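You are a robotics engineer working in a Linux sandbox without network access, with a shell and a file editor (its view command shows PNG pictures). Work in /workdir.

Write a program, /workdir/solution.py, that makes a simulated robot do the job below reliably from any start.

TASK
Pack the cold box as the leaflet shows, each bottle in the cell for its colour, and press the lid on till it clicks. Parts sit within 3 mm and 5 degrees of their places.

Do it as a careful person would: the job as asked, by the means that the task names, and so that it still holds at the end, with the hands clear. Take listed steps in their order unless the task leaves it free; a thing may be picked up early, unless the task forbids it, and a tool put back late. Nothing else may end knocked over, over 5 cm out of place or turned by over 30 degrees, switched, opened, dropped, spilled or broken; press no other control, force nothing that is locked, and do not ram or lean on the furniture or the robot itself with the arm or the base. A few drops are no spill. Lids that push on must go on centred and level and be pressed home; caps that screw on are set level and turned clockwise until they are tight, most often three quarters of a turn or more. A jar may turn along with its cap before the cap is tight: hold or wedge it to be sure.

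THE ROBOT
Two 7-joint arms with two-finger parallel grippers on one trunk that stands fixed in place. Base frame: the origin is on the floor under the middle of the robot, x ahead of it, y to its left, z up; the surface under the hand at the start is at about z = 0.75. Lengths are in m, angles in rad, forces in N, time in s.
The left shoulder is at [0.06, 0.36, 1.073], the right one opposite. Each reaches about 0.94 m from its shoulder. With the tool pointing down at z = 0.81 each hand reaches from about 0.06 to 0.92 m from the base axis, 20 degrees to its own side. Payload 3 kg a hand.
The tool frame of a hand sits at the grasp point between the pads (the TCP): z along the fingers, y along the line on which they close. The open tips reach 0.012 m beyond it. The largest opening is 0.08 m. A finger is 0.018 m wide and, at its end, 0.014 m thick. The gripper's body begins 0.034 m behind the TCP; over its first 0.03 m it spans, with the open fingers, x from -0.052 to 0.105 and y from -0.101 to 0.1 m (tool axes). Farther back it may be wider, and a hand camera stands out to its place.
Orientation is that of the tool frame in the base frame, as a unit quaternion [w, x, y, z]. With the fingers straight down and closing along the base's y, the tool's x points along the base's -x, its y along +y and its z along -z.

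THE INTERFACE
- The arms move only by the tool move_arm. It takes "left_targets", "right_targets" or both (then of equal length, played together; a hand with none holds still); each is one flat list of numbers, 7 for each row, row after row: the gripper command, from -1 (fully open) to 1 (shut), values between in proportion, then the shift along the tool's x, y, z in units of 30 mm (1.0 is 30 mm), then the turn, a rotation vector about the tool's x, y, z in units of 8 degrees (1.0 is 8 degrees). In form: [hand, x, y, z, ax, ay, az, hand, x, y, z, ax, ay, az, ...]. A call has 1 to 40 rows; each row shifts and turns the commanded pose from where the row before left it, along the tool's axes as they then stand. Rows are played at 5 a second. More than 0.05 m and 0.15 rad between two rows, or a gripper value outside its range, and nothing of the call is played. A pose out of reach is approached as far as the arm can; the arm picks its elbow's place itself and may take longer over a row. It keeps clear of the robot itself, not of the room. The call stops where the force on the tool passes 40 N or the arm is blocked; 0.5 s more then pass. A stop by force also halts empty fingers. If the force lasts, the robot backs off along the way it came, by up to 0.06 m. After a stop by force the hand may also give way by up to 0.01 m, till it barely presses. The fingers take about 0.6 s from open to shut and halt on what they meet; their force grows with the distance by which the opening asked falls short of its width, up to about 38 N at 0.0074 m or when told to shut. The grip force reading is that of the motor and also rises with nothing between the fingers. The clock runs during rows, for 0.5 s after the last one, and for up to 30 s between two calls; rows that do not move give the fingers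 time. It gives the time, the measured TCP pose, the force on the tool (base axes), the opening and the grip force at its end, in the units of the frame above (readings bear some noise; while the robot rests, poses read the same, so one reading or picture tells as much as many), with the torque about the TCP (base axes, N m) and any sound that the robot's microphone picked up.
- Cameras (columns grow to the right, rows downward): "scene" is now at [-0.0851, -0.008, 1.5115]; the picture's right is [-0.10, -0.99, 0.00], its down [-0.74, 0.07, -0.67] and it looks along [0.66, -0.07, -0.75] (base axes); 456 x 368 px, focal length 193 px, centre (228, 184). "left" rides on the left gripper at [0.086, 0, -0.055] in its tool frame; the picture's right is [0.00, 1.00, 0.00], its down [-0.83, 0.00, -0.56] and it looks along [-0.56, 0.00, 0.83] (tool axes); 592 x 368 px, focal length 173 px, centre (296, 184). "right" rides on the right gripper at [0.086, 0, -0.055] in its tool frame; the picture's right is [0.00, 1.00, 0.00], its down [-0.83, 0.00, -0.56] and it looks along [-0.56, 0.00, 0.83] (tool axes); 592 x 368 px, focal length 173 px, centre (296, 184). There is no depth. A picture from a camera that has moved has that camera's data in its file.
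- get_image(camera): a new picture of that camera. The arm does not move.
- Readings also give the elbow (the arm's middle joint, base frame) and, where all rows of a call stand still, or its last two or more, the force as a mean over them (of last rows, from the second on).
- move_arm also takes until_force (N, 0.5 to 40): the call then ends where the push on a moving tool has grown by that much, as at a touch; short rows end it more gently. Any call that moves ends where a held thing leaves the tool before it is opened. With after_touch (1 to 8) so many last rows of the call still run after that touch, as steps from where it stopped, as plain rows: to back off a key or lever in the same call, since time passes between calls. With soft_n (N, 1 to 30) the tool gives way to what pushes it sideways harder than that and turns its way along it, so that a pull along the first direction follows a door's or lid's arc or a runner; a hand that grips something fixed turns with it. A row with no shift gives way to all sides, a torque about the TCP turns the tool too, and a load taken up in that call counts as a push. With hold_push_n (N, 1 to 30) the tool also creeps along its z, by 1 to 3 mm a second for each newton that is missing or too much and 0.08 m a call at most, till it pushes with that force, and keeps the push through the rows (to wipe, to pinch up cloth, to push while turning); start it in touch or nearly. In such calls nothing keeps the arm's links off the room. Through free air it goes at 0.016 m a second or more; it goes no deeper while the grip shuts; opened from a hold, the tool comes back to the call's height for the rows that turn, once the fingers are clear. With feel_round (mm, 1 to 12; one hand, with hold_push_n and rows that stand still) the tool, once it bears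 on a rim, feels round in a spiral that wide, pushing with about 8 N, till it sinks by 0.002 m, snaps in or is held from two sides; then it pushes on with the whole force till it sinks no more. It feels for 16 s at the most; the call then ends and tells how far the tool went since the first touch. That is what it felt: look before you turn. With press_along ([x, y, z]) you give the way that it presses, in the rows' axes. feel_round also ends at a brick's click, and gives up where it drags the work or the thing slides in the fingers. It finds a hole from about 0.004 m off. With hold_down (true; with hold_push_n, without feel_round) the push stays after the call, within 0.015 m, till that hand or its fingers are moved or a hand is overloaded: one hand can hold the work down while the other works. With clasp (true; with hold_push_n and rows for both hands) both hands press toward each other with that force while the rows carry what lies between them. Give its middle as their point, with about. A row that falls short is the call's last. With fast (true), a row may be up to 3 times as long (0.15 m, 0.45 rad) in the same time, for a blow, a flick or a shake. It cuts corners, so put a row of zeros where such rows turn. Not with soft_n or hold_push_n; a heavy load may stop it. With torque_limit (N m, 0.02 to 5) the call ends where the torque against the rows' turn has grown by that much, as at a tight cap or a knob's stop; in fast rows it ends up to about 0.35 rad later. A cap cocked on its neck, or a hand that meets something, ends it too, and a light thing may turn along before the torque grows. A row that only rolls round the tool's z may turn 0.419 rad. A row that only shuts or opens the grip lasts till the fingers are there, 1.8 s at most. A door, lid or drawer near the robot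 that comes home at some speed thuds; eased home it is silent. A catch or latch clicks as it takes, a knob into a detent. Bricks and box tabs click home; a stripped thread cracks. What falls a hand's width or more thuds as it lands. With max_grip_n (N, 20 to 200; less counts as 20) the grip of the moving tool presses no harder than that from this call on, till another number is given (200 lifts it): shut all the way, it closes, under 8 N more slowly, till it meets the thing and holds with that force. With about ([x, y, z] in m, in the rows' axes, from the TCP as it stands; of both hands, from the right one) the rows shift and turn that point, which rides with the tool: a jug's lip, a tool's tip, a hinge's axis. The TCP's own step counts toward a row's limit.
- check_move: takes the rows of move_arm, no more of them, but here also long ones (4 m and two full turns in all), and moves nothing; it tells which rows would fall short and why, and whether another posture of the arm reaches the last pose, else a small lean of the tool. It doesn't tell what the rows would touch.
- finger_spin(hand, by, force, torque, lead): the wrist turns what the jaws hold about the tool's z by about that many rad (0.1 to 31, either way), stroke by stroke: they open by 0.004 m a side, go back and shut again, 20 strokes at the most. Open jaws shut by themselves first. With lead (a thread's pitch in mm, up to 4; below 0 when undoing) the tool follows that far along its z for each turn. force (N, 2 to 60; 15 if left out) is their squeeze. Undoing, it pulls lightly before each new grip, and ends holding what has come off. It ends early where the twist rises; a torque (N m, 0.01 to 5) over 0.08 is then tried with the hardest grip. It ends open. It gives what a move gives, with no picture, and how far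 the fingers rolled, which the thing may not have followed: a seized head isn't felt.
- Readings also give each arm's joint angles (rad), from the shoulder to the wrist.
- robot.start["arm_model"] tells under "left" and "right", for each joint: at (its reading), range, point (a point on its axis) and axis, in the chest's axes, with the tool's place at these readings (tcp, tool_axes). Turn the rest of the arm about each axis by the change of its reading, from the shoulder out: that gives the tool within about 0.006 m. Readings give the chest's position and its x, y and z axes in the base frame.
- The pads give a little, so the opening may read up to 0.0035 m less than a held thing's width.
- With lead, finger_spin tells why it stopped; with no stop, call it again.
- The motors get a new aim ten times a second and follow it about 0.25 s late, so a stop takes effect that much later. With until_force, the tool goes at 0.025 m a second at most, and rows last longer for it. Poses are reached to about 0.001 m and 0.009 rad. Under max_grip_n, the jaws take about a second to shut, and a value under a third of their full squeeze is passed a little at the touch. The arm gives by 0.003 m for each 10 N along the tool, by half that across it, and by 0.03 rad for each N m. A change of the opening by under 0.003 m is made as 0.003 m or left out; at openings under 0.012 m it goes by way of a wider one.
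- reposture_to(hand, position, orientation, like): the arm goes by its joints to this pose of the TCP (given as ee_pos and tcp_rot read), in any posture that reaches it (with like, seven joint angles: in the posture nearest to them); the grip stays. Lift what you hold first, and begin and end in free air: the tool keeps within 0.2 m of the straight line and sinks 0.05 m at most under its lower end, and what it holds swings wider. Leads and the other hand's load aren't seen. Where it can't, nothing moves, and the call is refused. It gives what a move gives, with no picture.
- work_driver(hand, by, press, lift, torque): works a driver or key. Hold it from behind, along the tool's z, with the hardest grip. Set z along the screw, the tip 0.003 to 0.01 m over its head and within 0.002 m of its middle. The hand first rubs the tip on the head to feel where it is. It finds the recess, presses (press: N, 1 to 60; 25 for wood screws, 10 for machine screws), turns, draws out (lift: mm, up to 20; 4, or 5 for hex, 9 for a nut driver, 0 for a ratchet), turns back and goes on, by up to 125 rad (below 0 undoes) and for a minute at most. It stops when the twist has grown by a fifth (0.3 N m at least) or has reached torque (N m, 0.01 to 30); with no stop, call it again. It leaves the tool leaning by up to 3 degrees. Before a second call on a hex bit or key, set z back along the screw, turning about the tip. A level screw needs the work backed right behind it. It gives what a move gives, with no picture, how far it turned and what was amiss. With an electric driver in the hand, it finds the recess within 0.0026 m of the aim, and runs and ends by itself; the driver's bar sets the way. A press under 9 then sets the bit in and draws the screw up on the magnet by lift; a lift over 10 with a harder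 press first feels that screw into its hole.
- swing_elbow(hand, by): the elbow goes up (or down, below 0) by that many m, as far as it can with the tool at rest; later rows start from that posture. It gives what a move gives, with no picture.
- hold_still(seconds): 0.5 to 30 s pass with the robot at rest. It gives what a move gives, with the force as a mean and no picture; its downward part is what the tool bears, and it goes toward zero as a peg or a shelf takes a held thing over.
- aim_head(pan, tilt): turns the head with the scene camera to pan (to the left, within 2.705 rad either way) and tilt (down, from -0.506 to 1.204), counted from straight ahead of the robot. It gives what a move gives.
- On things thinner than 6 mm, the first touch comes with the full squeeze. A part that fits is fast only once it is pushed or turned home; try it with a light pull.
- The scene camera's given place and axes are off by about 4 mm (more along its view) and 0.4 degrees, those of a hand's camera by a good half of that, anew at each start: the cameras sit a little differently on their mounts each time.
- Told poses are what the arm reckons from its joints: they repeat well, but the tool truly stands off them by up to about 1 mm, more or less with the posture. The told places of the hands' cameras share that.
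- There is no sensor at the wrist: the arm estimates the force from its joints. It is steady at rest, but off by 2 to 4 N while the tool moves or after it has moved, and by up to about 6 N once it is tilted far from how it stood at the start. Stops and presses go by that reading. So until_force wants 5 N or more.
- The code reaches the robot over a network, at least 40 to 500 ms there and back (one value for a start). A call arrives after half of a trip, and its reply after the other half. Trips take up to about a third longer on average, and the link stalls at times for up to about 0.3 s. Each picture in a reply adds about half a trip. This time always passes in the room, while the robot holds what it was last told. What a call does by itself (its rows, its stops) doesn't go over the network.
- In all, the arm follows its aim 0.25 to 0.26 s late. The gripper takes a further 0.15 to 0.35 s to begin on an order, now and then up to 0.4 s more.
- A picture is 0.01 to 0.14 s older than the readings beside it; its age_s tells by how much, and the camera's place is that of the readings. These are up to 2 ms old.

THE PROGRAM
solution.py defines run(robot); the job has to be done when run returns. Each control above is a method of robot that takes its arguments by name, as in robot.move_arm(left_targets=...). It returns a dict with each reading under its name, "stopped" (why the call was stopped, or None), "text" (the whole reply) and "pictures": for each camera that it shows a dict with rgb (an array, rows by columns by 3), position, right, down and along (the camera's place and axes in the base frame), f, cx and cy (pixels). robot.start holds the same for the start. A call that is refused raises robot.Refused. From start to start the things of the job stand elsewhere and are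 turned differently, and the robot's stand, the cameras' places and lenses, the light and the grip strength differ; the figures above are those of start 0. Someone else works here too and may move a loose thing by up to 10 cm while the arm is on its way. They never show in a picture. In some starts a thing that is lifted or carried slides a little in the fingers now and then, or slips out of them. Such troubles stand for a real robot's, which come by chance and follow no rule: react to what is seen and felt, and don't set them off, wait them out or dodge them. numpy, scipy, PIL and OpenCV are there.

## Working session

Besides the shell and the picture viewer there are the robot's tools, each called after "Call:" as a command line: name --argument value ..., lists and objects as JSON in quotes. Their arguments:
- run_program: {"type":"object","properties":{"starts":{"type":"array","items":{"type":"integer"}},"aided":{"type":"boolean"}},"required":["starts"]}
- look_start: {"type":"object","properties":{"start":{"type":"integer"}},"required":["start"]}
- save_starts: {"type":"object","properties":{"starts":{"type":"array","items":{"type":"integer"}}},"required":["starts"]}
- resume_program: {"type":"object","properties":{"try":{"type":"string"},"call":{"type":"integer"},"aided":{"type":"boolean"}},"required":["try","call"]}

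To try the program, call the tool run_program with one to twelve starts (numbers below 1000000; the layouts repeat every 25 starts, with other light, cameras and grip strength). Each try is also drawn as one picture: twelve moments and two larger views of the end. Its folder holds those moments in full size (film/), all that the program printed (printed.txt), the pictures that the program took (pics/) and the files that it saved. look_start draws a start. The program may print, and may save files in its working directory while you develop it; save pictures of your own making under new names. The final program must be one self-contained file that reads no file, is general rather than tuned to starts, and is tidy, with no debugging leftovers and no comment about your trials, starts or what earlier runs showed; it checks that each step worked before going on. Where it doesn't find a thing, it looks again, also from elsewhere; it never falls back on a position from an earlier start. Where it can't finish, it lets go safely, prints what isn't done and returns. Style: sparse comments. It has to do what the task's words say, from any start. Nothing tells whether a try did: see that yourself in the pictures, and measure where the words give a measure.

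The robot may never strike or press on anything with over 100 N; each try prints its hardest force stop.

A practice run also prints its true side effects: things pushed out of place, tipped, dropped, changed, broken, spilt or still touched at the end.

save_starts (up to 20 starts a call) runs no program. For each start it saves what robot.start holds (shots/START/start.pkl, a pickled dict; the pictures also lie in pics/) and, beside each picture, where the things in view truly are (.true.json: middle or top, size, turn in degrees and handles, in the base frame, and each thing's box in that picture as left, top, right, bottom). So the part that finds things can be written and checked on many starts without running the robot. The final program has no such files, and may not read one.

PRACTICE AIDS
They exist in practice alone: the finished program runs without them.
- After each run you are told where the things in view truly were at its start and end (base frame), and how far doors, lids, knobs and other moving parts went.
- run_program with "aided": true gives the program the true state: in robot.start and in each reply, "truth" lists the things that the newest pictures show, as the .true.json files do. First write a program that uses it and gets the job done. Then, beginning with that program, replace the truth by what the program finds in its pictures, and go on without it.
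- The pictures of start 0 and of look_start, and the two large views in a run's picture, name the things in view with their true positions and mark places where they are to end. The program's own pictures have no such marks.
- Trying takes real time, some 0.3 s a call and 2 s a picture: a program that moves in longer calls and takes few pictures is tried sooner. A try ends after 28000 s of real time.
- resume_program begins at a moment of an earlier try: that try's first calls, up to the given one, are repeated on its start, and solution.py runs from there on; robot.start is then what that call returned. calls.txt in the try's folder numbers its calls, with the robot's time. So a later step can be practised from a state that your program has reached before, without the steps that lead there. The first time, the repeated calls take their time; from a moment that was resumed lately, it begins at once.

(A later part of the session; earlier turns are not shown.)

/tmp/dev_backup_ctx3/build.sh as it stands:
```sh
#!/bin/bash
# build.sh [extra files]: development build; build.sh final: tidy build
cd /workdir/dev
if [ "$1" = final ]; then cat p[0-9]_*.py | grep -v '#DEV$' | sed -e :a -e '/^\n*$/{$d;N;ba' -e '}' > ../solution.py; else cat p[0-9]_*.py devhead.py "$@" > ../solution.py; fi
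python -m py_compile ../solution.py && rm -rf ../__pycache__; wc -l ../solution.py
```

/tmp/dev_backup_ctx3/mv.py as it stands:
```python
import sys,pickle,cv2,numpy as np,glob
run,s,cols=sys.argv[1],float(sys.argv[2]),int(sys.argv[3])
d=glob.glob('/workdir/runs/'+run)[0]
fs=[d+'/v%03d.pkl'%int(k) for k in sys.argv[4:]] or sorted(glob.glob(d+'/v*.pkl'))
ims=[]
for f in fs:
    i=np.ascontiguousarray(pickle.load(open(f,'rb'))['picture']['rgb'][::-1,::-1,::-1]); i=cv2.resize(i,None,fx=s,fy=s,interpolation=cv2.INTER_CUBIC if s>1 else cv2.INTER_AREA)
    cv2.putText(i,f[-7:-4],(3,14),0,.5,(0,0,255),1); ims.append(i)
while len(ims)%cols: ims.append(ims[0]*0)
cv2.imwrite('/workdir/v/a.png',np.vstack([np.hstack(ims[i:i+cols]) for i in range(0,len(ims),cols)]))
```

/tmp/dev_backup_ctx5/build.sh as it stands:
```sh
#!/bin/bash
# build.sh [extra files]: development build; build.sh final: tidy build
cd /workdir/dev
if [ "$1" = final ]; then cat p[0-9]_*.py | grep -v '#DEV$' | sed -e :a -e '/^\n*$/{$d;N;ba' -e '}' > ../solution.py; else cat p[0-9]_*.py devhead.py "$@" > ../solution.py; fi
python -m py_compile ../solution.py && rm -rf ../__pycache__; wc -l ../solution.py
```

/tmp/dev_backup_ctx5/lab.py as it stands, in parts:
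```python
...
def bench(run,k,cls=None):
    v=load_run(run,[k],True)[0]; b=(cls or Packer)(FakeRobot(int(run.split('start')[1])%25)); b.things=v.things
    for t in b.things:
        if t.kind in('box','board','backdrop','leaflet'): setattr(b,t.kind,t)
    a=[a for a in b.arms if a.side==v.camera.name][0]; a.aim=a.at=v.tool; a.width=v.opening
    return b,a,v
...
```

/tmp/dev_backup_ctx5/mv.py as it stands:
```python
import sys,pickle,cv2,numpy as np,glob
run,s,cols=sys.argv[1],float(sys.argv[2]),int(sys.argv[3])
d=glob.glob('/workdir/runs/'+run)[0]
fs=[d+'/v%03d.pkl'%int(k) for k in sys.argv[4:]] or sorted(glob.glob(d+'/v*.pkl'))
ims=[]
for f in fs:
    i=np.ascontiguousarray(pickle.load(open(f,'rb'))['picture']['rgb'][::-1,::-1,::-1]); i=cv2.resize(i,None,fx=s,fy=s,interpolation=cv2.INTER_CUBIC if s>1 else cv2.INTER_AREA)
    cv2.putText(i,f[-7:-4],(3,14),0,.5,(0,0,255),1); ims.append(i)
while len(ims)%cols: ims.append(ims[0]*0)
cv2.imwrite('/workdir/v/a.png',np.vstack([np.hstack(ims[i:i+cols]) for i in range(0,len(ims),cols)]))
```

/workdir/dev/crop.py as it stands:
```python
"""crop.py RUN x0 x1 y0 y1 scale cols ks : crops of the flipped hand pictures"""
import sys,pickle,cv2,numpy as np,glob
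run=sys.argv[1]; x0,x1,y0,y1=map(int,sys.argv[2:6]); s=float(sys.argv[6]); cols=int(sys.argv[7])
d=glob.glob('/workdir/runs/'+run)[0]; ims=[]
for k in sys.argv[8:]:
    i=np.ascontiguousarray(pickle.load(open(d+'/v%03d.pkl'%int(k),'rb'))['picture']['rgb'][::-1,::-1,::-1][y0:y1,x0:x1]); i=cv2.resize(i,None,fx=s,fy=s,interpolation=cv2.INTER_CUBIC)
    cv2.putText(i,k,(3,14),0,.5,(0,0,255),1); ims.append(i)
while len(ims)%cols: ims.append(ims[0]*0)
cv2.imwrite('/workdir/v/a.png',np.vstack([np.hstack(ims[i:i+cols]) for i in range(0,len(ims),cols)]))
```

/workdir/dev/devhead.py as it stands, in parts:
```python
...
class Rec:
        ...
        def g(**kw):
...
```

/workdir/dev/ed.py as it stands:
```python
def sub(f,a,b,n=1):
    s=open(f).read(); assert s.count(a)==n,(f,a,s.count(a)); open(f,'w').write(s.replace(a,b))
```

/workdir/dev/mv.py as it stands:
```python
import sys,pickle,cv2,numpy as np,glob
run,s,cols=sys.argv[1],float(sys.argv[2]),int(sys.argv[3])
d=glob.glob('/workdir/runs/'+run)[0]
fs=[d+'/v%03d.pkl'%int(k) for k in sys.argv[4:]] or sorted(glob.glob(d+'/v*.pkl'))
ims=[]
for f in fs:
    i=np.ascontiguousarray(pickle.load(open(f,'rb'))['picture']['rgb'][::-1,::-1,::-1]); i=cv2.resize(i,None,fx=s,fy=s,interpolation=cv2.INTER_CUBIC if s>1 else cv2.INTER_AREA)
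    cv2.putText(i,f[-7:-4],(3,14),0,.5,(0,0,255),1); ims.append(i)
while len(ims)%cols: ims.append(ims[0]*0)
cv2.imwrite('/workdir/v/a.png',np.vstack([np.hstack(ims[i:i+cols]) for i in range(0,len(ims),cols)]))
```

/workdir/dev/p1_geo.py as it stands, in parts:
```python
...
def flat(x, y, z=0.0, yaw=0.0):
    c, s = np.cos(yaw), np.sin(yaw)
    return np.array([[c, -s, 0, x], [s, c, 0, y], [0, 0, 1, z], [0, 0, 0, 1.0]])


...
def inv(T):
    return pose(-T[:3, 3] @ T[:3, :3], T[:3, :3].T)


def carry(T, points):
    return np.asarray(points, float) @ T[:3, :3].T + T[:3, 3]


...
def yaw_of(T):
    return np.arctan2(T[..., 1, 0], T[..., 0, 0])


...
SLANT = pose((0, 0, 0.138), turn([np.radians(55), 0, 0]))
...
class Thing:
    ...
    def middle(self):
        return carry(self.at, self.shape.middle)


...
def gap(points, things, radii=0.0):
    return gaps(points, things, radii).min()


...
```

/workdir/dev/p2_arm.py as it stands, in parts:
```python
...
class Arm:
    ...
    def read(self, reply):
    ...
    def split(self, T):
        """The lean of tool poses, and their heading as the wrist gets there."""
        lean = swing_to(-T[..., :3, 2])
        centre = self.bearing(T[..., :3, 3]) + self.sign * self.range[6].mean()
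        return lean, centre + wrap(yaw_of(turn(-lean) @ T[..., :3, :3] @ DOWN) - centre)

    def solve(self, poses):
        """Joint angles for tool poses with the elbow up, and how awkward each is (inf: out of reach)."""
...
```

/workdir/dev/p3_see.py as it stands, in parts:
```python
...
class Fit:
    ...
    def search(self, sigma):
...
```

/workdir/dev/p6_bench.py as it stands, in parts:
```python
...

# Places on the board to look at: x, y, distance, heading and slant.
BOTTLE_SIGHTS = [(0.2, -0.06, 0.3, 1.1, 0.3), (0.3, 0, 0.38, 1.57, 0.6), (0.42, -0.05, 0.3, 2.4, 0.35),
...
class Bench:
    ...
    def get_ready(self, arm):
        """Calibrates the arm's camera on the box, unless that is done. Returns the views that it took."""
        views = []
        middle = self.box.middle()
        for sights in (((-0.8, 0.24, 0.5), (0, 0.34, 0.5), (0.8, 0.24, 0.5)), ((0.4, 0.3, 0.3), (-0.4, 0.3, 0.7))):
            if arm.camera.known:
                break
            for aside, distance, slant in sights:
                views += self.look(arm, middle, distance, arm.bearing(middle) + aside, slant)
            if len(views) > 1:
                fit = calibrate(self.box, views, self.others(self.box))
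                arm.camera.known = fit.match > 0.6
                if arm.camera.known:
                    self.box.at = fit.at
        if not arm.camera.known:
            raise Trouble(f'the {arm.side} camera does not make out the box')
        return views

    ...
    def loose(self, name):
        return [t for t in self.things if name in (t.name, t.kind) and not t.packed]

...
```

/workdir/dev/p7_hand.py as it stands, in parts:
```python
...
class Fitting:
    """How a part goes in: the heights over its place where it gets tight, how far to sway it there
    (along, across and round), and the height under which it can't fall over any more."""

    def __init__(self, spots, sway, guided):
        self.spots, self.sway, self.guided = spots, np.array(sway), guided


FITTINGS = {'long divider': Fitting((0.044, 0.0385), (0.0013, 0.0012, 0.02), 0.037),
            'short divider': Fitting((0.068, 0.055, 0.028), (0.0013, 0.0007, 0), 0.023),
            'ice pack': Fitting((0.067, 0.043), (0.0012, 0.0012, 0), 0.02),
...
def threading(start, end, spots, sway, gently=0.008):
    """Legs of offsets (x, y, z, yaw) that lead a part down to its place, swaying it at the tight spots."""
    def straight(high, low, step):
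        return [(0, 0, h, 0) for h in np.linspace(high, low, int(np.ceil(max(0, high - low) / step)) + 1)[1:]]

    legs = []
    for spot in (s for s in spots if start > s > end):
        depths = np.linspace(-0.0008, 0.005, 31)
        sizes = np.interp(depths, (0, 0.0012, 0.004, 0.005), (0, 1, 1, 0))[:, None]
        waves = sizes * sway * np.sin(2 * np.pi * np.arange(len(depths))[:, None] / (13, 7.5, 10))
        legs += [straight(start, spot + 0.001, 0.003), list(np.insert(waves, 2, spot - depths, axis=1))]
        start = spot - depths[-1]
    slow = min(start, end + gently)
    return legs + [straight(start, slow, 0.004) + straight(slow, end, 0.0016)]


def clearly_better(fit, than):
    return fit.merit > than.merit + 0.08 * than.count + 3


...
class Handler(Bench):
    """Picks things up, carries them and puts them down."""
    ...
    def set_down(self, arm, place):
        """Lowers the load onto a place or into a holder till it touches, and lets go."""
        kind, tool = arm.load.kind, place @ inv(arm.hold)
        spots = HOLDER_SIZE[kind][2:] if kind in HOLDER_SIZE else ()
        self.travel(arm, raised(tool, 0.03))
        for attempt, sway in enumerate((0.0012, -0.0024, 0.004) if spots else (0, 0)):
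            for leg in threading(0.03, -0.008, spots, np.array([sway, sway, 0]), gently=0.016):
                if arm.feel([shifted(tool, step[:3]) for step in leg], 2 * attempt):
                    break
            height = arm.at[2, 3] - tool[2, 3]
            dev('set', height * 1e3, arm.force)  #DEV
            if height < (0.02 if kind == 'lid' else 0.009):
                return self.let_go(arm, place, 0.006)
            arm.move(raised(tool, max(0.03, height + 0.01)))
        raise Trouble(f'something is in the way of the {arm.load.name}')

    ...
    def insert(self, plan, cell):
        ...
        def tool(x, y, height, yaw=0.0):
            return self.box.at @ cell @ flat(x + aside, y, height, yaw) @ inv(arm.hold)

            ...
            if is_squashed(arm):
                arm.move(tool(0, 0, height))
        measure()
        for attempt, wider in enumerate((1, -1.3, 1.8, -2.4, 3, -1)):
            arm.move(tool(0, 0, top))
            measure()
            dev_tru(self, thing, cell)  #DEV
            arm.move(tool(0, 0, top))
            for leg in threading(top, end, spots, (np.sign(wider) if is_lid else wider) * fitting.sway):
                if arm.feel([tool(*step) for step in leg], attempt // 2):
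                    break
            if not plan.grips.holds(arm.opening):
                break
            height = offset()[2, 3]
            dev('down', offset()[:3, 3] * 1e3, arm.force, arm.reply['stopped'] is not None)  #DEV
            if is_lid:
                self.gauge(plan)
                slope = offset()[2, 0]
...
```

View /workdir/v/a.png

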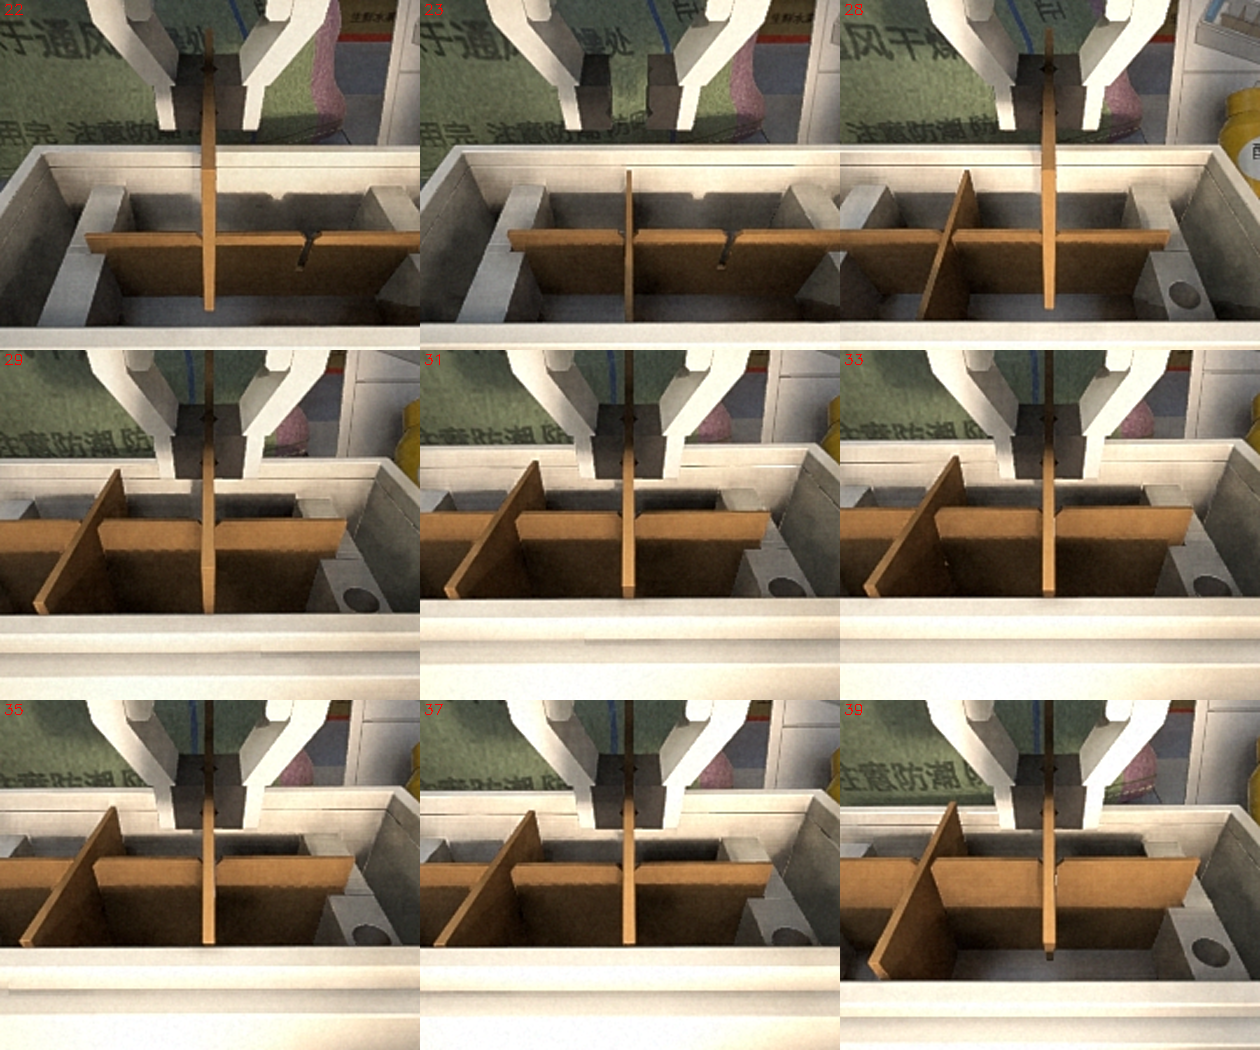

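```bash
cd /workdir/dev; cat > t45.py <<'EOF'
import glob,re,sys,collections
kind=sys.argv[2]; n=0
for d in sorted(glob.glob('/workdir/runs/'+sys.argv[1])):
    try: L=open(d+'/log.txt').read().split('\n')
    except: continue
    idx=[i for i,l in enumerate(L) if ' PLAN ' in l or ' STAGE ' in l]+[len(L)]
    for a,b in zip(idx,idx[1:]):
        if 'PLAN '+kind in L[a]:
            n+=1; seg=L[a:b]; downs=[l for l in seg if ' down ' in l]; tr=[l for l in seg if 'TROUBLE' in l or 'STOP' in l]; ch=[l for l in seg if ' check ' in l]
            if len(downs)!=1 or tr or len(ch)!=1 or 'True' in downs[0] and kind not in('lid','logger'):
                print(d[-12:],[re.search(r'down (\[.*?\])',l)[1] for l in downs],[re.search(r'v\d+',l)[0]+' '+re.search(r'\[(.*?)\]',l)[1] for l in ch],[l[l.find('v'):][:60] for l in tr[:2]])
print(n)
EOF
python t45.py '0[2-5]*' 'short' | cut -c1-260;  python t45.py '0[2-5]*' 'long' | cut -c1-260
```

```text
/025_start27 ['[0.9 -1.3 42.9]', '[0.9 0.1 41.3]', '[0.4 0.2 31.4]', '[0.1 -0.5 34.4]', '[1.0 -2.1 35.1]', '[0.4 -1.3 37.2]'] [] ['v33 TROUBLE the short divider does not go in']
/025_start27 ['[0.3 -0.2 38.6]', '[0.9 0.9 38.3]', '[0.9 1.5 29.9]', '[0.3 0.3 33.0]', '[0.9 -0.2 34.6]', '[0.4 -1.0 25.1]'] [] ['v49 TROUBLE the short divider does not go in']
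/025_start27 ['[1.1 -0.3 42.6]', '[0.8 0.1 32.8]', '[1.1 -0.1 33.4]', '[0.7 0.3 35.0]', '[0.4 -1.8 34.6]', '[0.8 -0.8 25.5]'] [] ['v66 TROUBLE the short divider does not go in', 'v67 TROUBLE something is in the way of the short divider']
/025_start28 ['[0.7 0.4 44.2]', '[0.4 0.9 42.0]', '[0.7 0.1 43.0]', '[0.6 0.6 43.3]', '[0.8 0.5 29.3]', '[0.3 0.6 26.8]'] [] ['v33 TROUBLE the short divider does not go in', 'v34 TROUBLE something is in the way of the short divider']
054_start116 ['[0.0 -0.8 24.9]', '[0.5 -0.3 19.5]'] ['v29 -0.5 -0.0 -2.2 14.9 17.3 -0.3'] []
054_start120 ['[-0.2 -0.1 41.7]', '[-0.4 0.5 39.5]', '[-0.8 0.5 35.1]', '[-1.8 0.8 37.0]', '[-0.5 -0.5 40.6]', '[-2.8 1.7 29.6]'] [] ['v39 TROUBLE the short divider does not go in', 'v40 TROUBLE something is in the way of the short divider']
054_start124 [] ['v24 -0.7 1.1 1.6 -10.2 -6.0 21.9'] ['v22 STOP stopped in row 1 (right hand): the held thing left ']
165
/025_start27 ['[-1.0 -0.8 34.5]'] ['v18 -0.3 -0.0 -15.0 -8.8 -13.5 1.9'] []
/025_start28 ['[0.5 -1.0 36.4]'] ['v18 -1.5 0.7 -14.8 2.9 23.2 -8.4'] []
/033_start34 ['[0.0 0.1 27.7]'] ['v18 0.5 1.1 4.5 23.8 -7.2 7.5', 'v20 0.7 -0.8 0.1 0.9 7.0 -4.7'] []
/036_start55 ['[0.2 0.1 29.7]'] ['v18 -6.4 0.1 0.3 26.5 17.4 -1.4'] ['v18 TROUBLE the long divider stands 48 mm too high']
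/036_start55 ['[0.4 0.7 44.8]', '[0.3 -0.8 27.6]'] ['v26 0.3 -0.9 0.6 -8.9 1.3 2.5'] []
/037_start85 ['[0.2 -0.7 30.5]'] ['v18 1.3 2.7 2.6 23.0 -9.0 -8.7'] ['v18 TROUBLE the long divider stands 48 mm too high']
/037_start85 ['[-0.0 1.0 29.7]'] ['v24 -5.1 0.7 0.0 26.2 12.2 3.5'] ['v24 TROUBLE the long divider stands 46 mm too high']
/037_start85 ['[-0.7 0.7 35.4]'] ['v30 -0.9 1.3 -1.8 49.3 -9.5 1.9'] ['v30 TROUBLE the long divider stands 43 mm too high']
/037_start85 ['[0.0 -0.8 42.8]', '[0.3 0.8 41.0]', '[1.1 -1.0 41.3]', '[-0.4 -0.3 28.2]'] ['v43 0.6 0.6 0.5 3.4 3.4 1.4'] []
048_start109 ['[0.2 0.1 30.7]'] ['v18 -2.7 0.5 -0.2 30.6 -16.8 -0.7'] ['v18 TROUBLE the long divider stands 44 mm too high']
048_start109 ['[-0.2 0.2 30.8]'] ['v25 -0.5 0.7 0.3 29.2 -13.9 6.4'] ['v25 TROUBLE the long divider stands 45 mm too high']
048_start109 ['[-0.1 0.3 41.0]', '[0.2 -0.4 28.6]'] ['v33 0.0 0.4 0.7 -4.5 -1.5 5.3'] []
/051_start21 ['[0.2 -0.3 30.3]'] ['v15 8.6 -0.3 -0.7 50.7 -12.1 -6.5'] ['v15 TROUBLE the long divider stands 47 mm too high']
/051_start21 ['[0.4 -0.2 42.4]', '[0.5 -0.2 42.4]', '[-0.5 -0.4 28.7]'] ['v25 -0.2 -0.4 2.1 0.1 3.7 1.0'] []
90
```

```bash
cd /workdir/dev; grep -B6 -A6 'left the tool' ../runs/054_start124/log.txt | cut -c1-200; sed -n 62,74p ../runs/054_start124/calls.txt; python crop.py 054_start124 126 466 40 280 1.2 3 20 21 22 23 24
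```

```text
 97.8 #51 v18 check long divider 0.875 262 [0.2 0.6 0.6 -0.3 2.0 2.9] [0.3 0.3 0.5 7.5 3.2 1.3] 1
 97.8 #51 v18 PLAN short divider right [0.0 0.0 55.0] lean 0 skew 180 drop 0.019 cost 0.364 from [35.0 -180.0 0.0] tilt 0.0493 to [-24.9 -0.1 16.4]
105.1 #55 v20 refit short divider [84.9 90.9] 239 [-0.1 0.1 0.7 3.4 4.2 -0.9] 121 120 1
110.7 #58 v20 shut 2.6 32.2 [0.2 -0.1 55.2]
116.4 #61 v21 gauge 0.892 111 [0.0 -0.6 -0.0 6.6 -0.0 -10.0] 64.4 far 64.4 [0.0 -0.6 -0.0 6.6 -0.0 -10.0] 2.2
117.6 #63 v22 gauge 0.922 112 [0.0 -0.6 -0.0 6.3 -0.0 -8.2] 68.3 far 68.3 [0.0 -0.6 -0.0 6.3 -0.0 -8.2] 2.2
128.4 #68 v22 STOP stopped in row 1 (right hand): the held thing left the tool; the commanded pose is now the measured one
135.2 #73 v24 check short divider 0.842 190 [-0.7 1.1 1.6 -10.2 -6.0 21.9] [0.5 0.4 0.9 4.1 5.4 2.8] 1
135.2 #73 v24 PLAN short divider left [0.0 0.0 52.0] lean 0 skew 180 drop 0.019 cost 0.338 from [-95.0 -180.0 0.0] tilt 0.0493 to [24.6 -1.3 16.6]
150.8 #78 v26 refit short divider [92.7 89.9] 246 [-0.2 -1.4 0.9 -2.0 -7.5 -1.7] 143 144 1
156.3 #81 v26 shut 2.6 32.6 [-0.1 -0.2 52.6]
162.5 #84 v27 gauge 0.921 83 [-0.0 -0.0 0.0 -0.8 -0.0 -4.8] 53.6 far 53.6 [-0.0 -0.0 0.0 -0.8 -0.0 -4.8] 2.6
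163.6 #86 v28 gauge 0.916 82 [-0.0 0.1 0.0 -1.7 -0.0 -2.3] 53.3 far 53.3 [-0.0 0.1 0.0 -1.7 -0.0 -2.3] 2.6
62 117.6 s move_arm
63 117.7 s get_image
64 118.7 s move_arm
65 119.8 s move_arm
66 126.7 s move_arm
67 127.9 s move_arm
68 128.4 s move_arm
69 130.1 s move_arm
70 131.7 s move_arm
71 131.8 s get_image
72 135.2 s move_arm
73 135.4 s get_image
74 141.8 s move_arm
```

View /workdir/v/a.png

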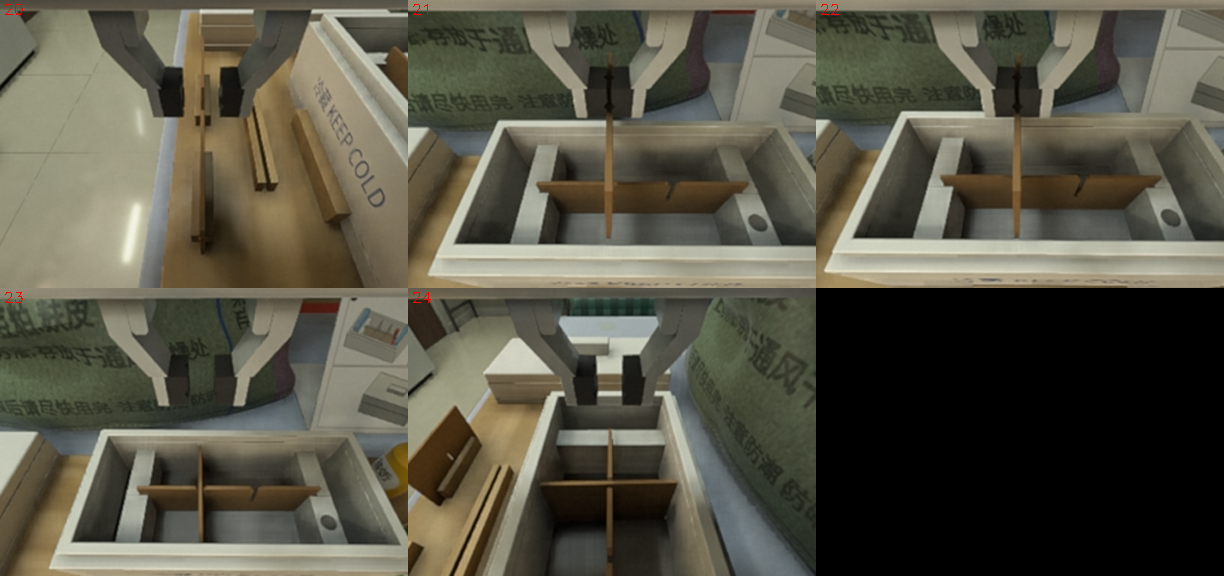

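```bash
cd /workdir/dev; cat > t46.py <<'EOF'
import glob,re,sys,collections
import numpy as np
S=collections.defaultdict(list)
for d in sorted(glob.glob('/workdir/runs/0[1-5]*')):
    try: L=open(d+'/log.txt').read().split('\n')
    except: continue
    idx=[i for i,l in enumerate(L) if ' PLAN ' in l or ' STAGE ' in l]+[len(L)]
    for a,b in zip(idx,idx[1:]):
        m=re.search(r'PLAN (\w+ \w+) \w+ \[(\S+) \S+ (\S+)\]',L[a])
        if m and 'divider' in m[1]:
            seg=L[a:b]; sh=[l for l in seg if ' shut ' in l]; g=[l for l in seg if ' gauge ' in l]
            if sh and len(g)>1:
                try: o0=float(sh[0].split()[4]); o1=float(g[1].split()[-1])
                except: continue
                S[m[1],m[3]].append(round(o1-o0,1))
                if abs(o1-o0)>.15: print(d[-12:],m[1],m[2],m[3],o0,o1,sh[0][-22:],[l.split()[4:6] for l in g][:2])
for k,v in S.items(): print(k,len(v),collections.Counter(v))
EOF
python t46.py; grep -c 'left the tool' ../runs/054_start124/log.txt;  grep 'gauge' ../runs/054_start124/log.txt | cut -c1-150 | awk 'NR%2==0'
```

```text
/033_start33 short divider 0.0 52.0 2.8 2.5 .8 29.2 [0.6 0.4 52.0] [['0.896', '80'], ['0.896', '80']]
/036_start60 long divider 0.0 55.0 2.4 2.2 .4 31 [-0.5 -1.3 53.7] [['0.887', '118'], ['0.831', '123']]
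/037_start88 long divider 0.0 55.0 2.5 2.3  31.7 [-0.0 -0.4 54.8] [['0.939', '175'], ['0.921', '175']]
054_start124 short divider 0.0 55.0 2.6 2.2 6 32.2 [0.2 -0.1 55.2] [['0.892', '111'], ['0.922', '112']]
('long divider', '55.0') 60 Counter({0.0: 57, -0.2: 2, -0.1: 1})
('short divider', '52.0') 134 Counter({0.0: 132, -0.3: 1, -0.1: 1})
('long divider', '52.0') 42 Counter({0.0: 41, -0.1: 1})
('short divider', '55.0') 55 Counter({0.0: 53, -0.1: 1, -0.4: 1})
1
 73.8 #41 v16 gauge 0.923 173 [0.0 -0.2 -0.0 -3.3 0.0 0.2] 108 far 108 [0.0 -0.2 -0.0 -3.3 0.0 0.2] 2.2
117.6 #63 v22 gauge 0.922 112 [0.0 -0.6 -0.0 6.3 -0.0 -8.2] 68.3 far 68.3 [0.0 -0.6 -0.0 6.3 -0.0 -8.2] 2.2
163.6 #86 v28 gauge 0.916 82 [-0.0 0.1 0.0 -1.7 -0.0 -2.3] 53.3 far 53.3 [-0.0 0.1 0.0 -1.7 -0.0 -2.3] 2.6
221.1 #111 v34 gauge 0.952 100 [-0.4 0.2 0.7 -5.4 2.8 -0.4] 64.5 far 64.7 [-0.4 0.2 0.7 -5.4 3.0 -0.4] 19.8
264.6 #132 v39 gauge 0.953 103 [-0.4 0.2 0.6 -6.4 0.7 -0.8] 63.2 far 61.4 [-0.8 0.2 1.1 -6.5 -2.6 -0.7] 19.8
312.6 #152 v43 gauge 0.78 36 [0.1 -0.1 0.2 -0.5 0.8 0.0] 20.7 far 18.9 [-0.9 -0.2 1.9 -0.9 68.5 0.0] 13.4
352.7 #170 v47 gauge 0.846 112 [0.5 0.2 0.7 -2.5 8.8 0.0] 54.5 far 54.6 [0.5 0.2 0.8 -2.6 9.8 0.0] 29.4
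385.9 #186 v51 gauge 0.716 105 [0.4 0.1 0.7 0.6 23.6 0.0] 39.8 far 40.7 [0.6 0.1 0.6 0.4 24.9 0.0] 29.1
412.0 #201 v55 gauge 0.639 106 [-0.4 0.3 1.1 2.6 30.1 -0.1] 29.4 far 30.8 [-0.8 0.3 1.4 2.5 29.9 -0.1] 29.4
446.8 #219 v60 gauge 0.905 99 [1.1 0.4 -0.0 0.8 23.3 0.0] 55.9 far 56.5 [1.5 0.4 -0.2 0.8 25.2 0.0] 29.1
517.7 #246 v65 gauge 0.796 100 [0.8 0.2 0.1 5.1 32.9 0.0] 46.4 far 47.7 [1.3 0.2 -0.2 5.1 36.2 0.0] 29.1
543.4 #261 v69 gauge 0.758 100 [1.0 0.3 0.3 5.5 18.7 -0.0] 44.6 far 45.3 [1.4 0.3 0.0 5.4 21.0 -0.0] 29.1
578.8 #283 v75 gauge 0.958 155 [0.1 -0.1 1.0 3.6 0.9 1.6] 105 far 103 [-0.5 0.0 1.0 2.9 0.9 1.6] 25
595.1 #291 v77 gauge 0.939 162 [-0.5 0.6 0.9 -1.6 3.7 2.6] 104 far 100 [-1.2 -0.0 1.3 2.8 3.6 2.6] 25.3
609.3 #299 v79 gauge 0.942 162 [-0.5 0.5 0.9 -1.3 4.5 2.4] 104 far 104 [-2.3 0.4 1.1 -0.6 4.4 2.3] 25.3
629.2 #308 v81 gauge 0.892 158 [-0.2 0.1 1.1 2.2 4.3 2.0] 94.8 far 105 [-3.7 0.7 0.9 -2.6 4.2 1.8] 25.3
```

```bash
cd /workdir/dev; python - <<'EOF'
from ed import sub
sub('p7_hand.py','''    (along, across and round), and the height under which it can't fall over any more."""

    def __init__(self, spots, sway, guided):
        self.spots, self.sway, self.guided = spots, np.array(sway), guided
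''','''    (along, across and round), the height under which it can't fall over any more, and its angle at the rim."""

    def __init__(self, spots, sway, guided, askew=0):
        self.spots, self.sway, self.guided, self.askew = spots, np.array(sway), guided, askew
''')
sub('p7_hand.py',"(0.0013, 0.0007, 0), 0.023),","(0.0013, 0.0007, 0), 0.023, askew=0.36),")
sub('p7_hand.py','''def clearly_better(fit, than):''','''def slewing(start, rim, angle):
    """Offsets that lead a card past the rim at an angle, where it has room to spare, and straighten it inside."""
    heights = np.interp(range(1, 21), (3, 8, 20), (start, rim - 0.004, rim - 0.0085))
    yaws = np.interp(range(1, 21), (0, 3, 8, 20), (0, angle, angle, 0))
    return [(0, 0, height, yaw) for height, yaw in zip(heights, yaws)]


def clearly_better(fit, than):''')
sub('p7_hand.py','''            for leg in threading(top, end, spots, (np.sign(wider) if is_lid else wider) * fitting.sway):
                if arm.feel''','''            legs = []
            if fitting.askew and top > fitting.spots[0]:
                angle = min((fitting.askew, -fitting.askew), key=lambda yaw: arm.solve([tool(0, 0, top, yaw)])[1][0])
                legs.append(slewing(top, fitting.spots[0], angle))
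            legs += threading(legs[0][-1][2] if legs else top, end, spots, (np.sign(wider) if is_lid else wider) * fitting.sway)
            for leg in legs:
                if arm.feel''')
sub('p7_hand.py',"for step in leg], 2 * attempt):","for step in leg], (5 if 'divider' in kind else 2) * attempt):")
sub('p6_bench.py','''        for sights in (((-0.8, 0.24, 0.5), (0, 0.34, 0.5), (0.8, 0.24, 0.5)), ((0.4, 0.3, 0.3), (-0.4, 0.3, 0.7))):
            if arm.camera.known:''','''        for sights, least_match in zip(BOX_SIGHTS, (0.78, 0.6)):
            if arm.camera.known:''')
sub('p6_bench.py',"arm.camera.known = fit.match > 0.6","arm.camera.known = fit.match > least_match")
sub('p6_bench.py',"# Places on the board to look at","""# Ways to look at the box: the angle to the side, distance and slant.
BOX_SIGHTS = [[(-0.8, 0.24, 0.5), (0, 0.34, 0.5), (0.8, 0.24, 0.5)], [(0.4, 0.3, 0.3), (-0.4, 0.3, 0.7)]]
# Places on the board to look at""")
EOF
cat res.py; cat x.py; grep -h 'calib 0.0006' ../runs/0[3-5]*/log.txt | awk '{print $6}' | sort -n | head -12 | tr '\n' ' '
```

```text
# ---- development only: go on from a view of an earlier run
def _survey(self):
    import glob
    restore(self, RUN, K)
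    d = glob.glob('/workdir/runs/' + RUN)[0]
    k = [int(l.split()[2][1:]) for l in open(d + '/log.txt') if ' read ' in l][0]
    p = _pk.load(open(d + '/v%03d.pkl' % k, 'rb'))
    cam = [a.camera for a in self.arms if a.side == p['name']][0]
    for t in self.things:
        if t.kind in ('bottle', 'ice pack', 'logger', 'long divider', 'short divider') and abs(carry(inv(self.box.at), t.at[:3, 3]) - (0, 0, FLOOR)).dot((0, 0, 1)) < .008 and support(self.board, t.middle()) == FLOOR: t.packed = True
    self.skip = sum(t.packed for t in self.things)
    SETUP(self)
    return read_leaflet(self.leaflet, View(p['picture'], cam, p['opening']))
_pack = Packer.pack
def _pack2(self, name, cell):
    if self.skip: self.skip -= 1; return
    _pack(self, name, cell)
    self.left = getattr(self, 'left', STEPS_MORE) - 1
    if not self.left: dev('ENOUGH'); raise SystemExit
Packer.survey, Packer.pack = _survey, _pack2
STEPS_MORE = 99
def SETUP(self): pass
def run(robot):
    r = robot.get_image(camera='left')
    T = r['truth']; T = T['things'] if isinstance(T, dict) else T
    for t in T:
        if t['name'] in ('cold box lid', 'cold box'): print(t)
0.796 0.807 0.823 0.836 0.838 0.839 0.867 0.872 0.878 0.884 0.885 0.889 
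```

```bash
cd /workdir/dev; python - <<'EOF'
from ed import sub
sub('p7_hand.py','''            legs = []
            if fitting.askew and top > fitting.spots[0]:
                angle = min((fitting.askew, -fitting.askew), key=lambda yaw: arm.solve([tool(0, 0, top, yaw)])[1][0])
                legs.append(slewing(top, fitting.spots[0], angle))
            legs += threading(legs[0][-1][2] if legs else top, end, spots, (np.sign(wider) if is_lid else wider) * fitting.sway)
''','''            sway = (np.sign(wider) if is_lid else wider) * fitting.sway
            legs = threading(top, end, spots, sway)
            if fitting.askew and top > fitting.spots[0]:
                angle = min((fitting.askew, -fitting.askew), key=lambda yaw: arm.solve([tool(0, 0, top, yaw)])[1][0])
                entry = slewing(top, fitting.spots[0], angle)
                legs = [entry, *threading(entry[-1][2], end, spots, sway)]
''')
EOF
cat > x.py <<'EOF'
RUN, K, STEPS_MORE = '054_start120', 18, 2
_ins = Handler.insert
_offs = [0.003, -0.003]
def _ins2(self, plan, cell):
    _ins(self, plan, cell @ flat(_offs.pop(0) if _offs else 0, 0, 0))
Handler.insert = _ins2
EOF
./build.sh res.py x.py
```

```text
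2338 ../solution.py
```

Call:
resume_program --try "054_start120" --call 51

```text
start 120: the program ran to its end; ended at 212 s after 48 calls; force stops 0; side effects: none; picture: runs/055_start120/film.png
truly, at the start (base frame, m): long divider middle [0.708, 0.042, 0.787], turned -135.0 degrees; short divider middle [0.714, 0.127, 0.787], turned -135.0 degrees; short divider middle [0.622, 0.035, 0.787], turned -135.0 degrees; ice pack middle [0.504, -0.129, 0.802], turned -135.0 degrees; ice pack middle [0.448, -0.186, 0.802], turned -135.0 degrees; pink yoghurt bottle middle [0.609, -0.291, 0.805], turned -135.0 degrees; yellow yoghurt bottle middle [0.517, -0.298, 0.805], turned 48.0 degrees; green yoghurt bottle middle [0.439, -0.264, 0.805], turned 132.0 degrees; yellow yoghurt bottle middle [0.726, -0.3, 0.795], turned 153.0 degrees; green yoghurt bottle middle [0.537, -0.378, 0.805], turned -35.0 degrees; pink yoghurt bottle middle [0.321, -0.256, 0.771], turned -45.0 degrees; temperature logger middle [0.575, -0.073, 0.803], turned -135.0 degrees; cold box lid middle [0.949, 0.229, 0.795], turned -124.0 degrees; cold box leaflet middle [0.694, -0.48, 0.883], turned -135.0 degrees; packing board middle [0.73, -0.023, 0.767], turned -135.0 degrees; cold box middle [0.774, -0.067, 0.801], turned -135.0 degrees
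truly, at the end (base frame, m): long divider middle [0.773, -0.068, 0.803], turned -135.0 degrees; short divider middle [0.755, -0.085, 0.803], turned 135.0 degrees; short divider middle [0.79, -0.05, 0.803], turned 135.0 degrees; ice pack middle [0.504, -0.129, 0.802], turned -135.0 degrees; ice pack middle [0.448, -0.186, 0.802], turned -135.0 degrees; pink yoghurt bottle middle [0.609, -0.291, 0.805], turned -135.0 degrees; yellow yoghurt bottle middle [0.517, -0.298, 0.805], turned 48.0 degrees; green yoghurt bottle middle [0.439, -0.264, 0.805], turned 132.0 degrees; yellow yoghurt bottle middle [0.726, -0.3, 0.795], turned 153.0 degrees; green yoghurt bottle middle [0.537, -0.378, 0.805], turned -35.0 degrees; pink yoghurt bottle middle [0.321, -0.256, 0.771], turned -45.0 degrees; temperature logger middle [0.575, -0.073, 0.803], turned -135.0 degrees; cold box lid middle [0.949, 0.229, 0.795], turned -124.0 degrees; cold box middle [0.773, -0.067, 0.801], turned -135.0 degrees; packing board middle [0.73, -0.023, 0.767], turned -135.0 degrees; woven sack middle [1.058, -0.202, 1.122]
```

```bash
cd /workdir/dev; cut -c1-160 ../runs/055_start120/log.txt; python crop.py 055_start120 126 466 40 280 1.2 3 3 4 5 9 10 11
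```

```text
  0.0 #0 v-1 read [0.0 3.0] [9.2 9.7 8.4]
  0.0 #0 v-1 read [0.0 1.0] [8.9 9.0 8.8]
  0.0 #0 v-1 PLAN short divider right [0.0 0.0 52.0] lean 10 skew 180 drop 0.019 cost 0.477 from [35.0 -180.0 -0.0] tilt 0.0765 to [-24.7 0.3 15.9]
106.4 #1 v-1 KEY right joints allow a turn about the tool's z of [1.047, -5.585]
111.1 #4 v1 refit short divider [87.8 94.3] 252 [-0.4 0.1 0.7 4.2 0.0 -2.4] 148 149 1
117.0 #7 v1 shut 2.9 27.7 [-0.6 -0.1 51.9]
123.1 #10 v2 gauge 0.92 72 [0.0 -0.5 0.0 1.0 -0.0 1.1] 48.9 far 48.9 [0.0 -0.5 0.0 1.0 -0.0 1.1] 2.9
124.5 #12 v3 gauge 0.92 71 [0.0 -0.5 0.0 2.1 0.0 1.3] 48 far 48 [0.0 -0.5 0.0 2.1 0.0 1.3] 2.9
149.2 #19 v3 down [0.2 -1.0 17.8] [-1.8 2.8 0.0] False
156.6 #24 v5 check short divider 0.9 136 [0.1 -0.9 -0.5 7.8 5.1 -0.5] [0.5 0.5 0.9 14.1 5.5 2.5] 1
156.6 #24 v5 PLAN short divider right [0.0 0.0 52.0] lean 10 skew 180 drop 0.019 cost 0.452 from [-95.0 -180.0 -0.0] tilt 0.0765 to [25.4 -1.5 16.3]
165.6 #28 v7 refit short divider [87.2 89.6] 242 [-0.1 0.1 0.4 -1.8 0.6 -2.1] 131 129 1
172.2 #31 v7 shut 2.9 27.3 [-0.2 -0.5 51.8]
178.4 #34 v8 gauge 0.904 71 [0.0 -0.5 0.0 1.8 -0.0 1.5] 46.7 far 46.7 [0.0 -0.5 0.0 1.8 -0.0 1.5] 2.9
179.8 #36 v9 gauge 0.908 71 [0.0 -0.5 0.0 1.6 0.0 1.9] 47.3 far 47.3 [0.0 -0.5 0.0 1.6 0.0 1.9] 2.9
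204.5 #43 v9 down [-0.0 -0.1 18.4] [-2.9 0.0 1.2] False
211.5 #48 v11 check short divider 0.95 155 [1.8 -0.8 0.2 -7.0 6.2 -0.8] [0.5 0.4 0.7 6.9 5.1 2.4] 1
211.5 #48 v11 ENOUGH
```

```bash
cd /workdir/dev; cat > t47.py <<'EOF'
from lab import *
for run,k in (('048_start104',100),('025_start32',85)):
    b,a,v=bench(run,k); B=inv(b.board.at)
    print(run,'leaflet',(B@b.leaflet.at)[:3,3].round(4),np.degrees(yaw_of(B@b.leaflet.at)).round(1))
    for t in b.loose('bottle'): print('  ',t.name,(carry(B,t.middle())*1e3).round(1),(B@t.at)[:3,2].round(2),'in leaflet frame',(carry(inv(b.leaflet.at),t.middle())*1e3).round(1),'gap %.1f'%(1e3*gap(carry(t.at,t.shape.hull),[b.leaflet])))
print(carry(SLANT,[(0,-.162,0),(0,-.162,-.02),(0,.162,0)]))
EOF
python t47.py; grep -n 'TROUBLE\|STAGE\|SOUND' ../runs/048_start104/log.txt | cut -c1-170 | head -20; python mv.py 048_start104 1 2 96 97 98 100
```

```text
048_start104 leaflet [ 0.3473  0.2321 -0.0038] 0.2
   pink bottle [ 375.8 -205.9   45.5] [-0.  0.  1.] in leaflet frame [  26.9 -435.9   66.2] gap 50.0
   green bottle [318.1 123.1  11.2] [-0.98  0.2  -0.01] in leaflet frame [ -29.6 -108.3   19. ] gap -2.9
   green bottle [454.3 -94.7  12.6] [ 1.    0.02 -0.04] in leaflet frame [ 105.9 -326.3   29.7] gap 50.0
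   yellow bottle [457.8 -39.1  11.9] [ 1.   -0.04 -0.01] in leaflet frame [ 109.6 -270.7   26.9] gap 50.0
025_start32 leaflet [ 0.3536  0.2569 -0.0059] -0.2
   pink bottle [ 167.8 -196.4   45.6] [-0. -0.  1.] in leaflet frame [-184.1 -448.1   89.9] gap 50.0
   green bottle [264.4 141.9  10.7] [-0.97  0.23 -0.  ] in leaflet frame [ -88.8 -113.5   26.3] gap 5.3
[[ 0.         -0.09291938  0.00529737]
 [ 0.         -0.07653634 -0.00617416]
 [ 0.          0.09291938  0.27070263]]
86:367.4 #184 v50 TROUBLE no room for the fingers at the green bottle
94:386.1 #198 v57 STAGE green bottle left [0.0 0.0 86.5] lean 45 skew 0 drop 0 cost 2.04 from [412.1 53.7 12.4] tilt 90.8 to [350.0 50.0 0.0]
101:419.2 #205 v58 SOUND heard thud
102:419.2 #205 v58 TROUBLE the left hand did not get through (stopped in row 22 (left hand): the held thing left the tool; the commanded pose is now the measured one)
112:452.7 #225 v65 STAGE green bottle left [-2.4 0.0 89.7] lean 36 skew 0 drop 0 cost 2.29 from [407.1 -97.1 13.6] tilt 90.9 to [350.0 -55.0 0.0]
116:473.3 #227 v66 TROUBLE no room for the fingers at the green bottle
126:507.8 #248 v76 STAGE green bottle left [-2.4 0.0 89.7] lean 36 skew 0 drop 0 cost 2.32 from [408.1 -97.0 13.0] tilt 90.7 to [350.0 -55.0 0.0]
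135:533.2 #255 v77 TROUBLE no room for the fingers at the green bottle
151:575.2 #278 v84 STAGE green bottle left [-2.8 0.0 89.3] lean 45 skew 0 drop 0 cost 2.77 from [407.8 -97.2 12.9] tilt 90.7 to [350.0 -55.0 0.0]
155:595.8 #281 v85 TROUBLE no room for the fingers at the green bottle
165:620.4 #296 v92 STAGE green bottle left [-2.4 0.0 89.7] lean 36 skew 0 drop 0 cost 2.32 from [407.8 -97.1 13.0] tilt 90.9 to [350.0 -55.0 0.0]
169:647.5 #299 v93 TROUBLE no room for the fingers at the green bottle
177:674.6 #314 v100 STAGE green bottle left [-2.8 0.0 89.3] lean 45 skew 0 drop 0 cost 2.76 from [407.7 -97.2 13.4] tilt 90.9 to [350.0 -55.0 0.0]
181:698.9 #317 v101 TROUBLE no room for the fingers at the green bottle
191:731.0 #333 v108 STAGE green bottle left [-2.4 0.0 89.7] lean 36 skew 0 drop 0 cost 2.32 from [407.7 -97.2 13.1] tilt 90.8 to [350.0 -55.0 0.0]
195:751.9 #336 v109 TROUBLE no room for the fingers at the green bottle
205:781.9 #352 v116 STAGE green bottle left [-2.4 0.0 89.7] lean 36 skew 0 drop 0 cost 2.31 from [407.9 -97.2 12.6] tilt 90.7 to [350.0 -55.0 0.0]
209:808.3 #355 v117 TROUBLE no room for the fingers at the green bottle
225:849.2 #378 v124 STAGE green bottle left [-2.4 0.0 89.7] lean 36 skew 0 drop 0 cost 2.3 from [407.8 -97.3 13.0] tilt 90.6 to [350.0 -55.0 0.0]
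229:870.5 #381 v125 TROUBLE no room for the fingers at the green bottle
```

```bash
cd /workdir/dev; ls; cat build.sh; wc -l p[0-9]_*.py; ls /workdir /workdir/keep
```

```text
base0.py
build.sh
chk.py
crop.py
devhead.py
e1.py
e10.py
e11.py
e12.py
e13.py
e2.py
e3.py
e4.py
e5.py
e6.py
e7.py
e8.py
e9.py
ed.py
lab.py
lg.sh
m1.py
m2.py
meas.py
mont.py
mv.py
p1_geo.py
p2_arm.py
p3_see.py
p4_move.py
p5_find.py
p6_bench.py
p7_hand.py
p8_job.py
r43.sh
res.py
slip.py
t0.py
t1.py
t10.py
t11.py
t12.py
t13.py
t14.py
t15.py
t16.py
t17.py
t18.py
t19.py
t2.py
t20.py
t21.py
t22.py
t23.py
t24.py
t25.py
t26.py
t27.py
t28.py
t3.py
t30.py
t31.py
t32.py
t33.py
t4.py
t40.py
t41.py
t42.py
t43.py
t44.py
t45.py
t46.py
t47.py
t5.py
t6.py
t7.py
t8.py
t9.py
util.py
x.py
#!/bin/bash
# build.sh [extra files]: development build; build.sh final: tidy build
cd /workdir/dev
if [ "$1" = final ]; then cat p[0-9]_*.py | grep -v '#DEV$' | sed -e :a -e '/^\n*$/{$d;N;ba' -e '}' > ../solution.py; else cat p[0-9]_*.py devhead.py "$@" > ../solution.py; fi
python -m py_compile ../solution.py && rm -rf ../__pycache__; wc -l ../solution.py
   351 p1_geo.py
   231 p2_arm.py
   281 p3_see.py
   271 p4_move.py
   310 p5_find.py
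   228 p6_bench.py
   331 p7_hand.py
   214 p8_job.py
  2217 total
/workdir:
dev
keep
pics
runs
shots
solution.py
start0
up.py
v

/workdir/keep:
v051
```

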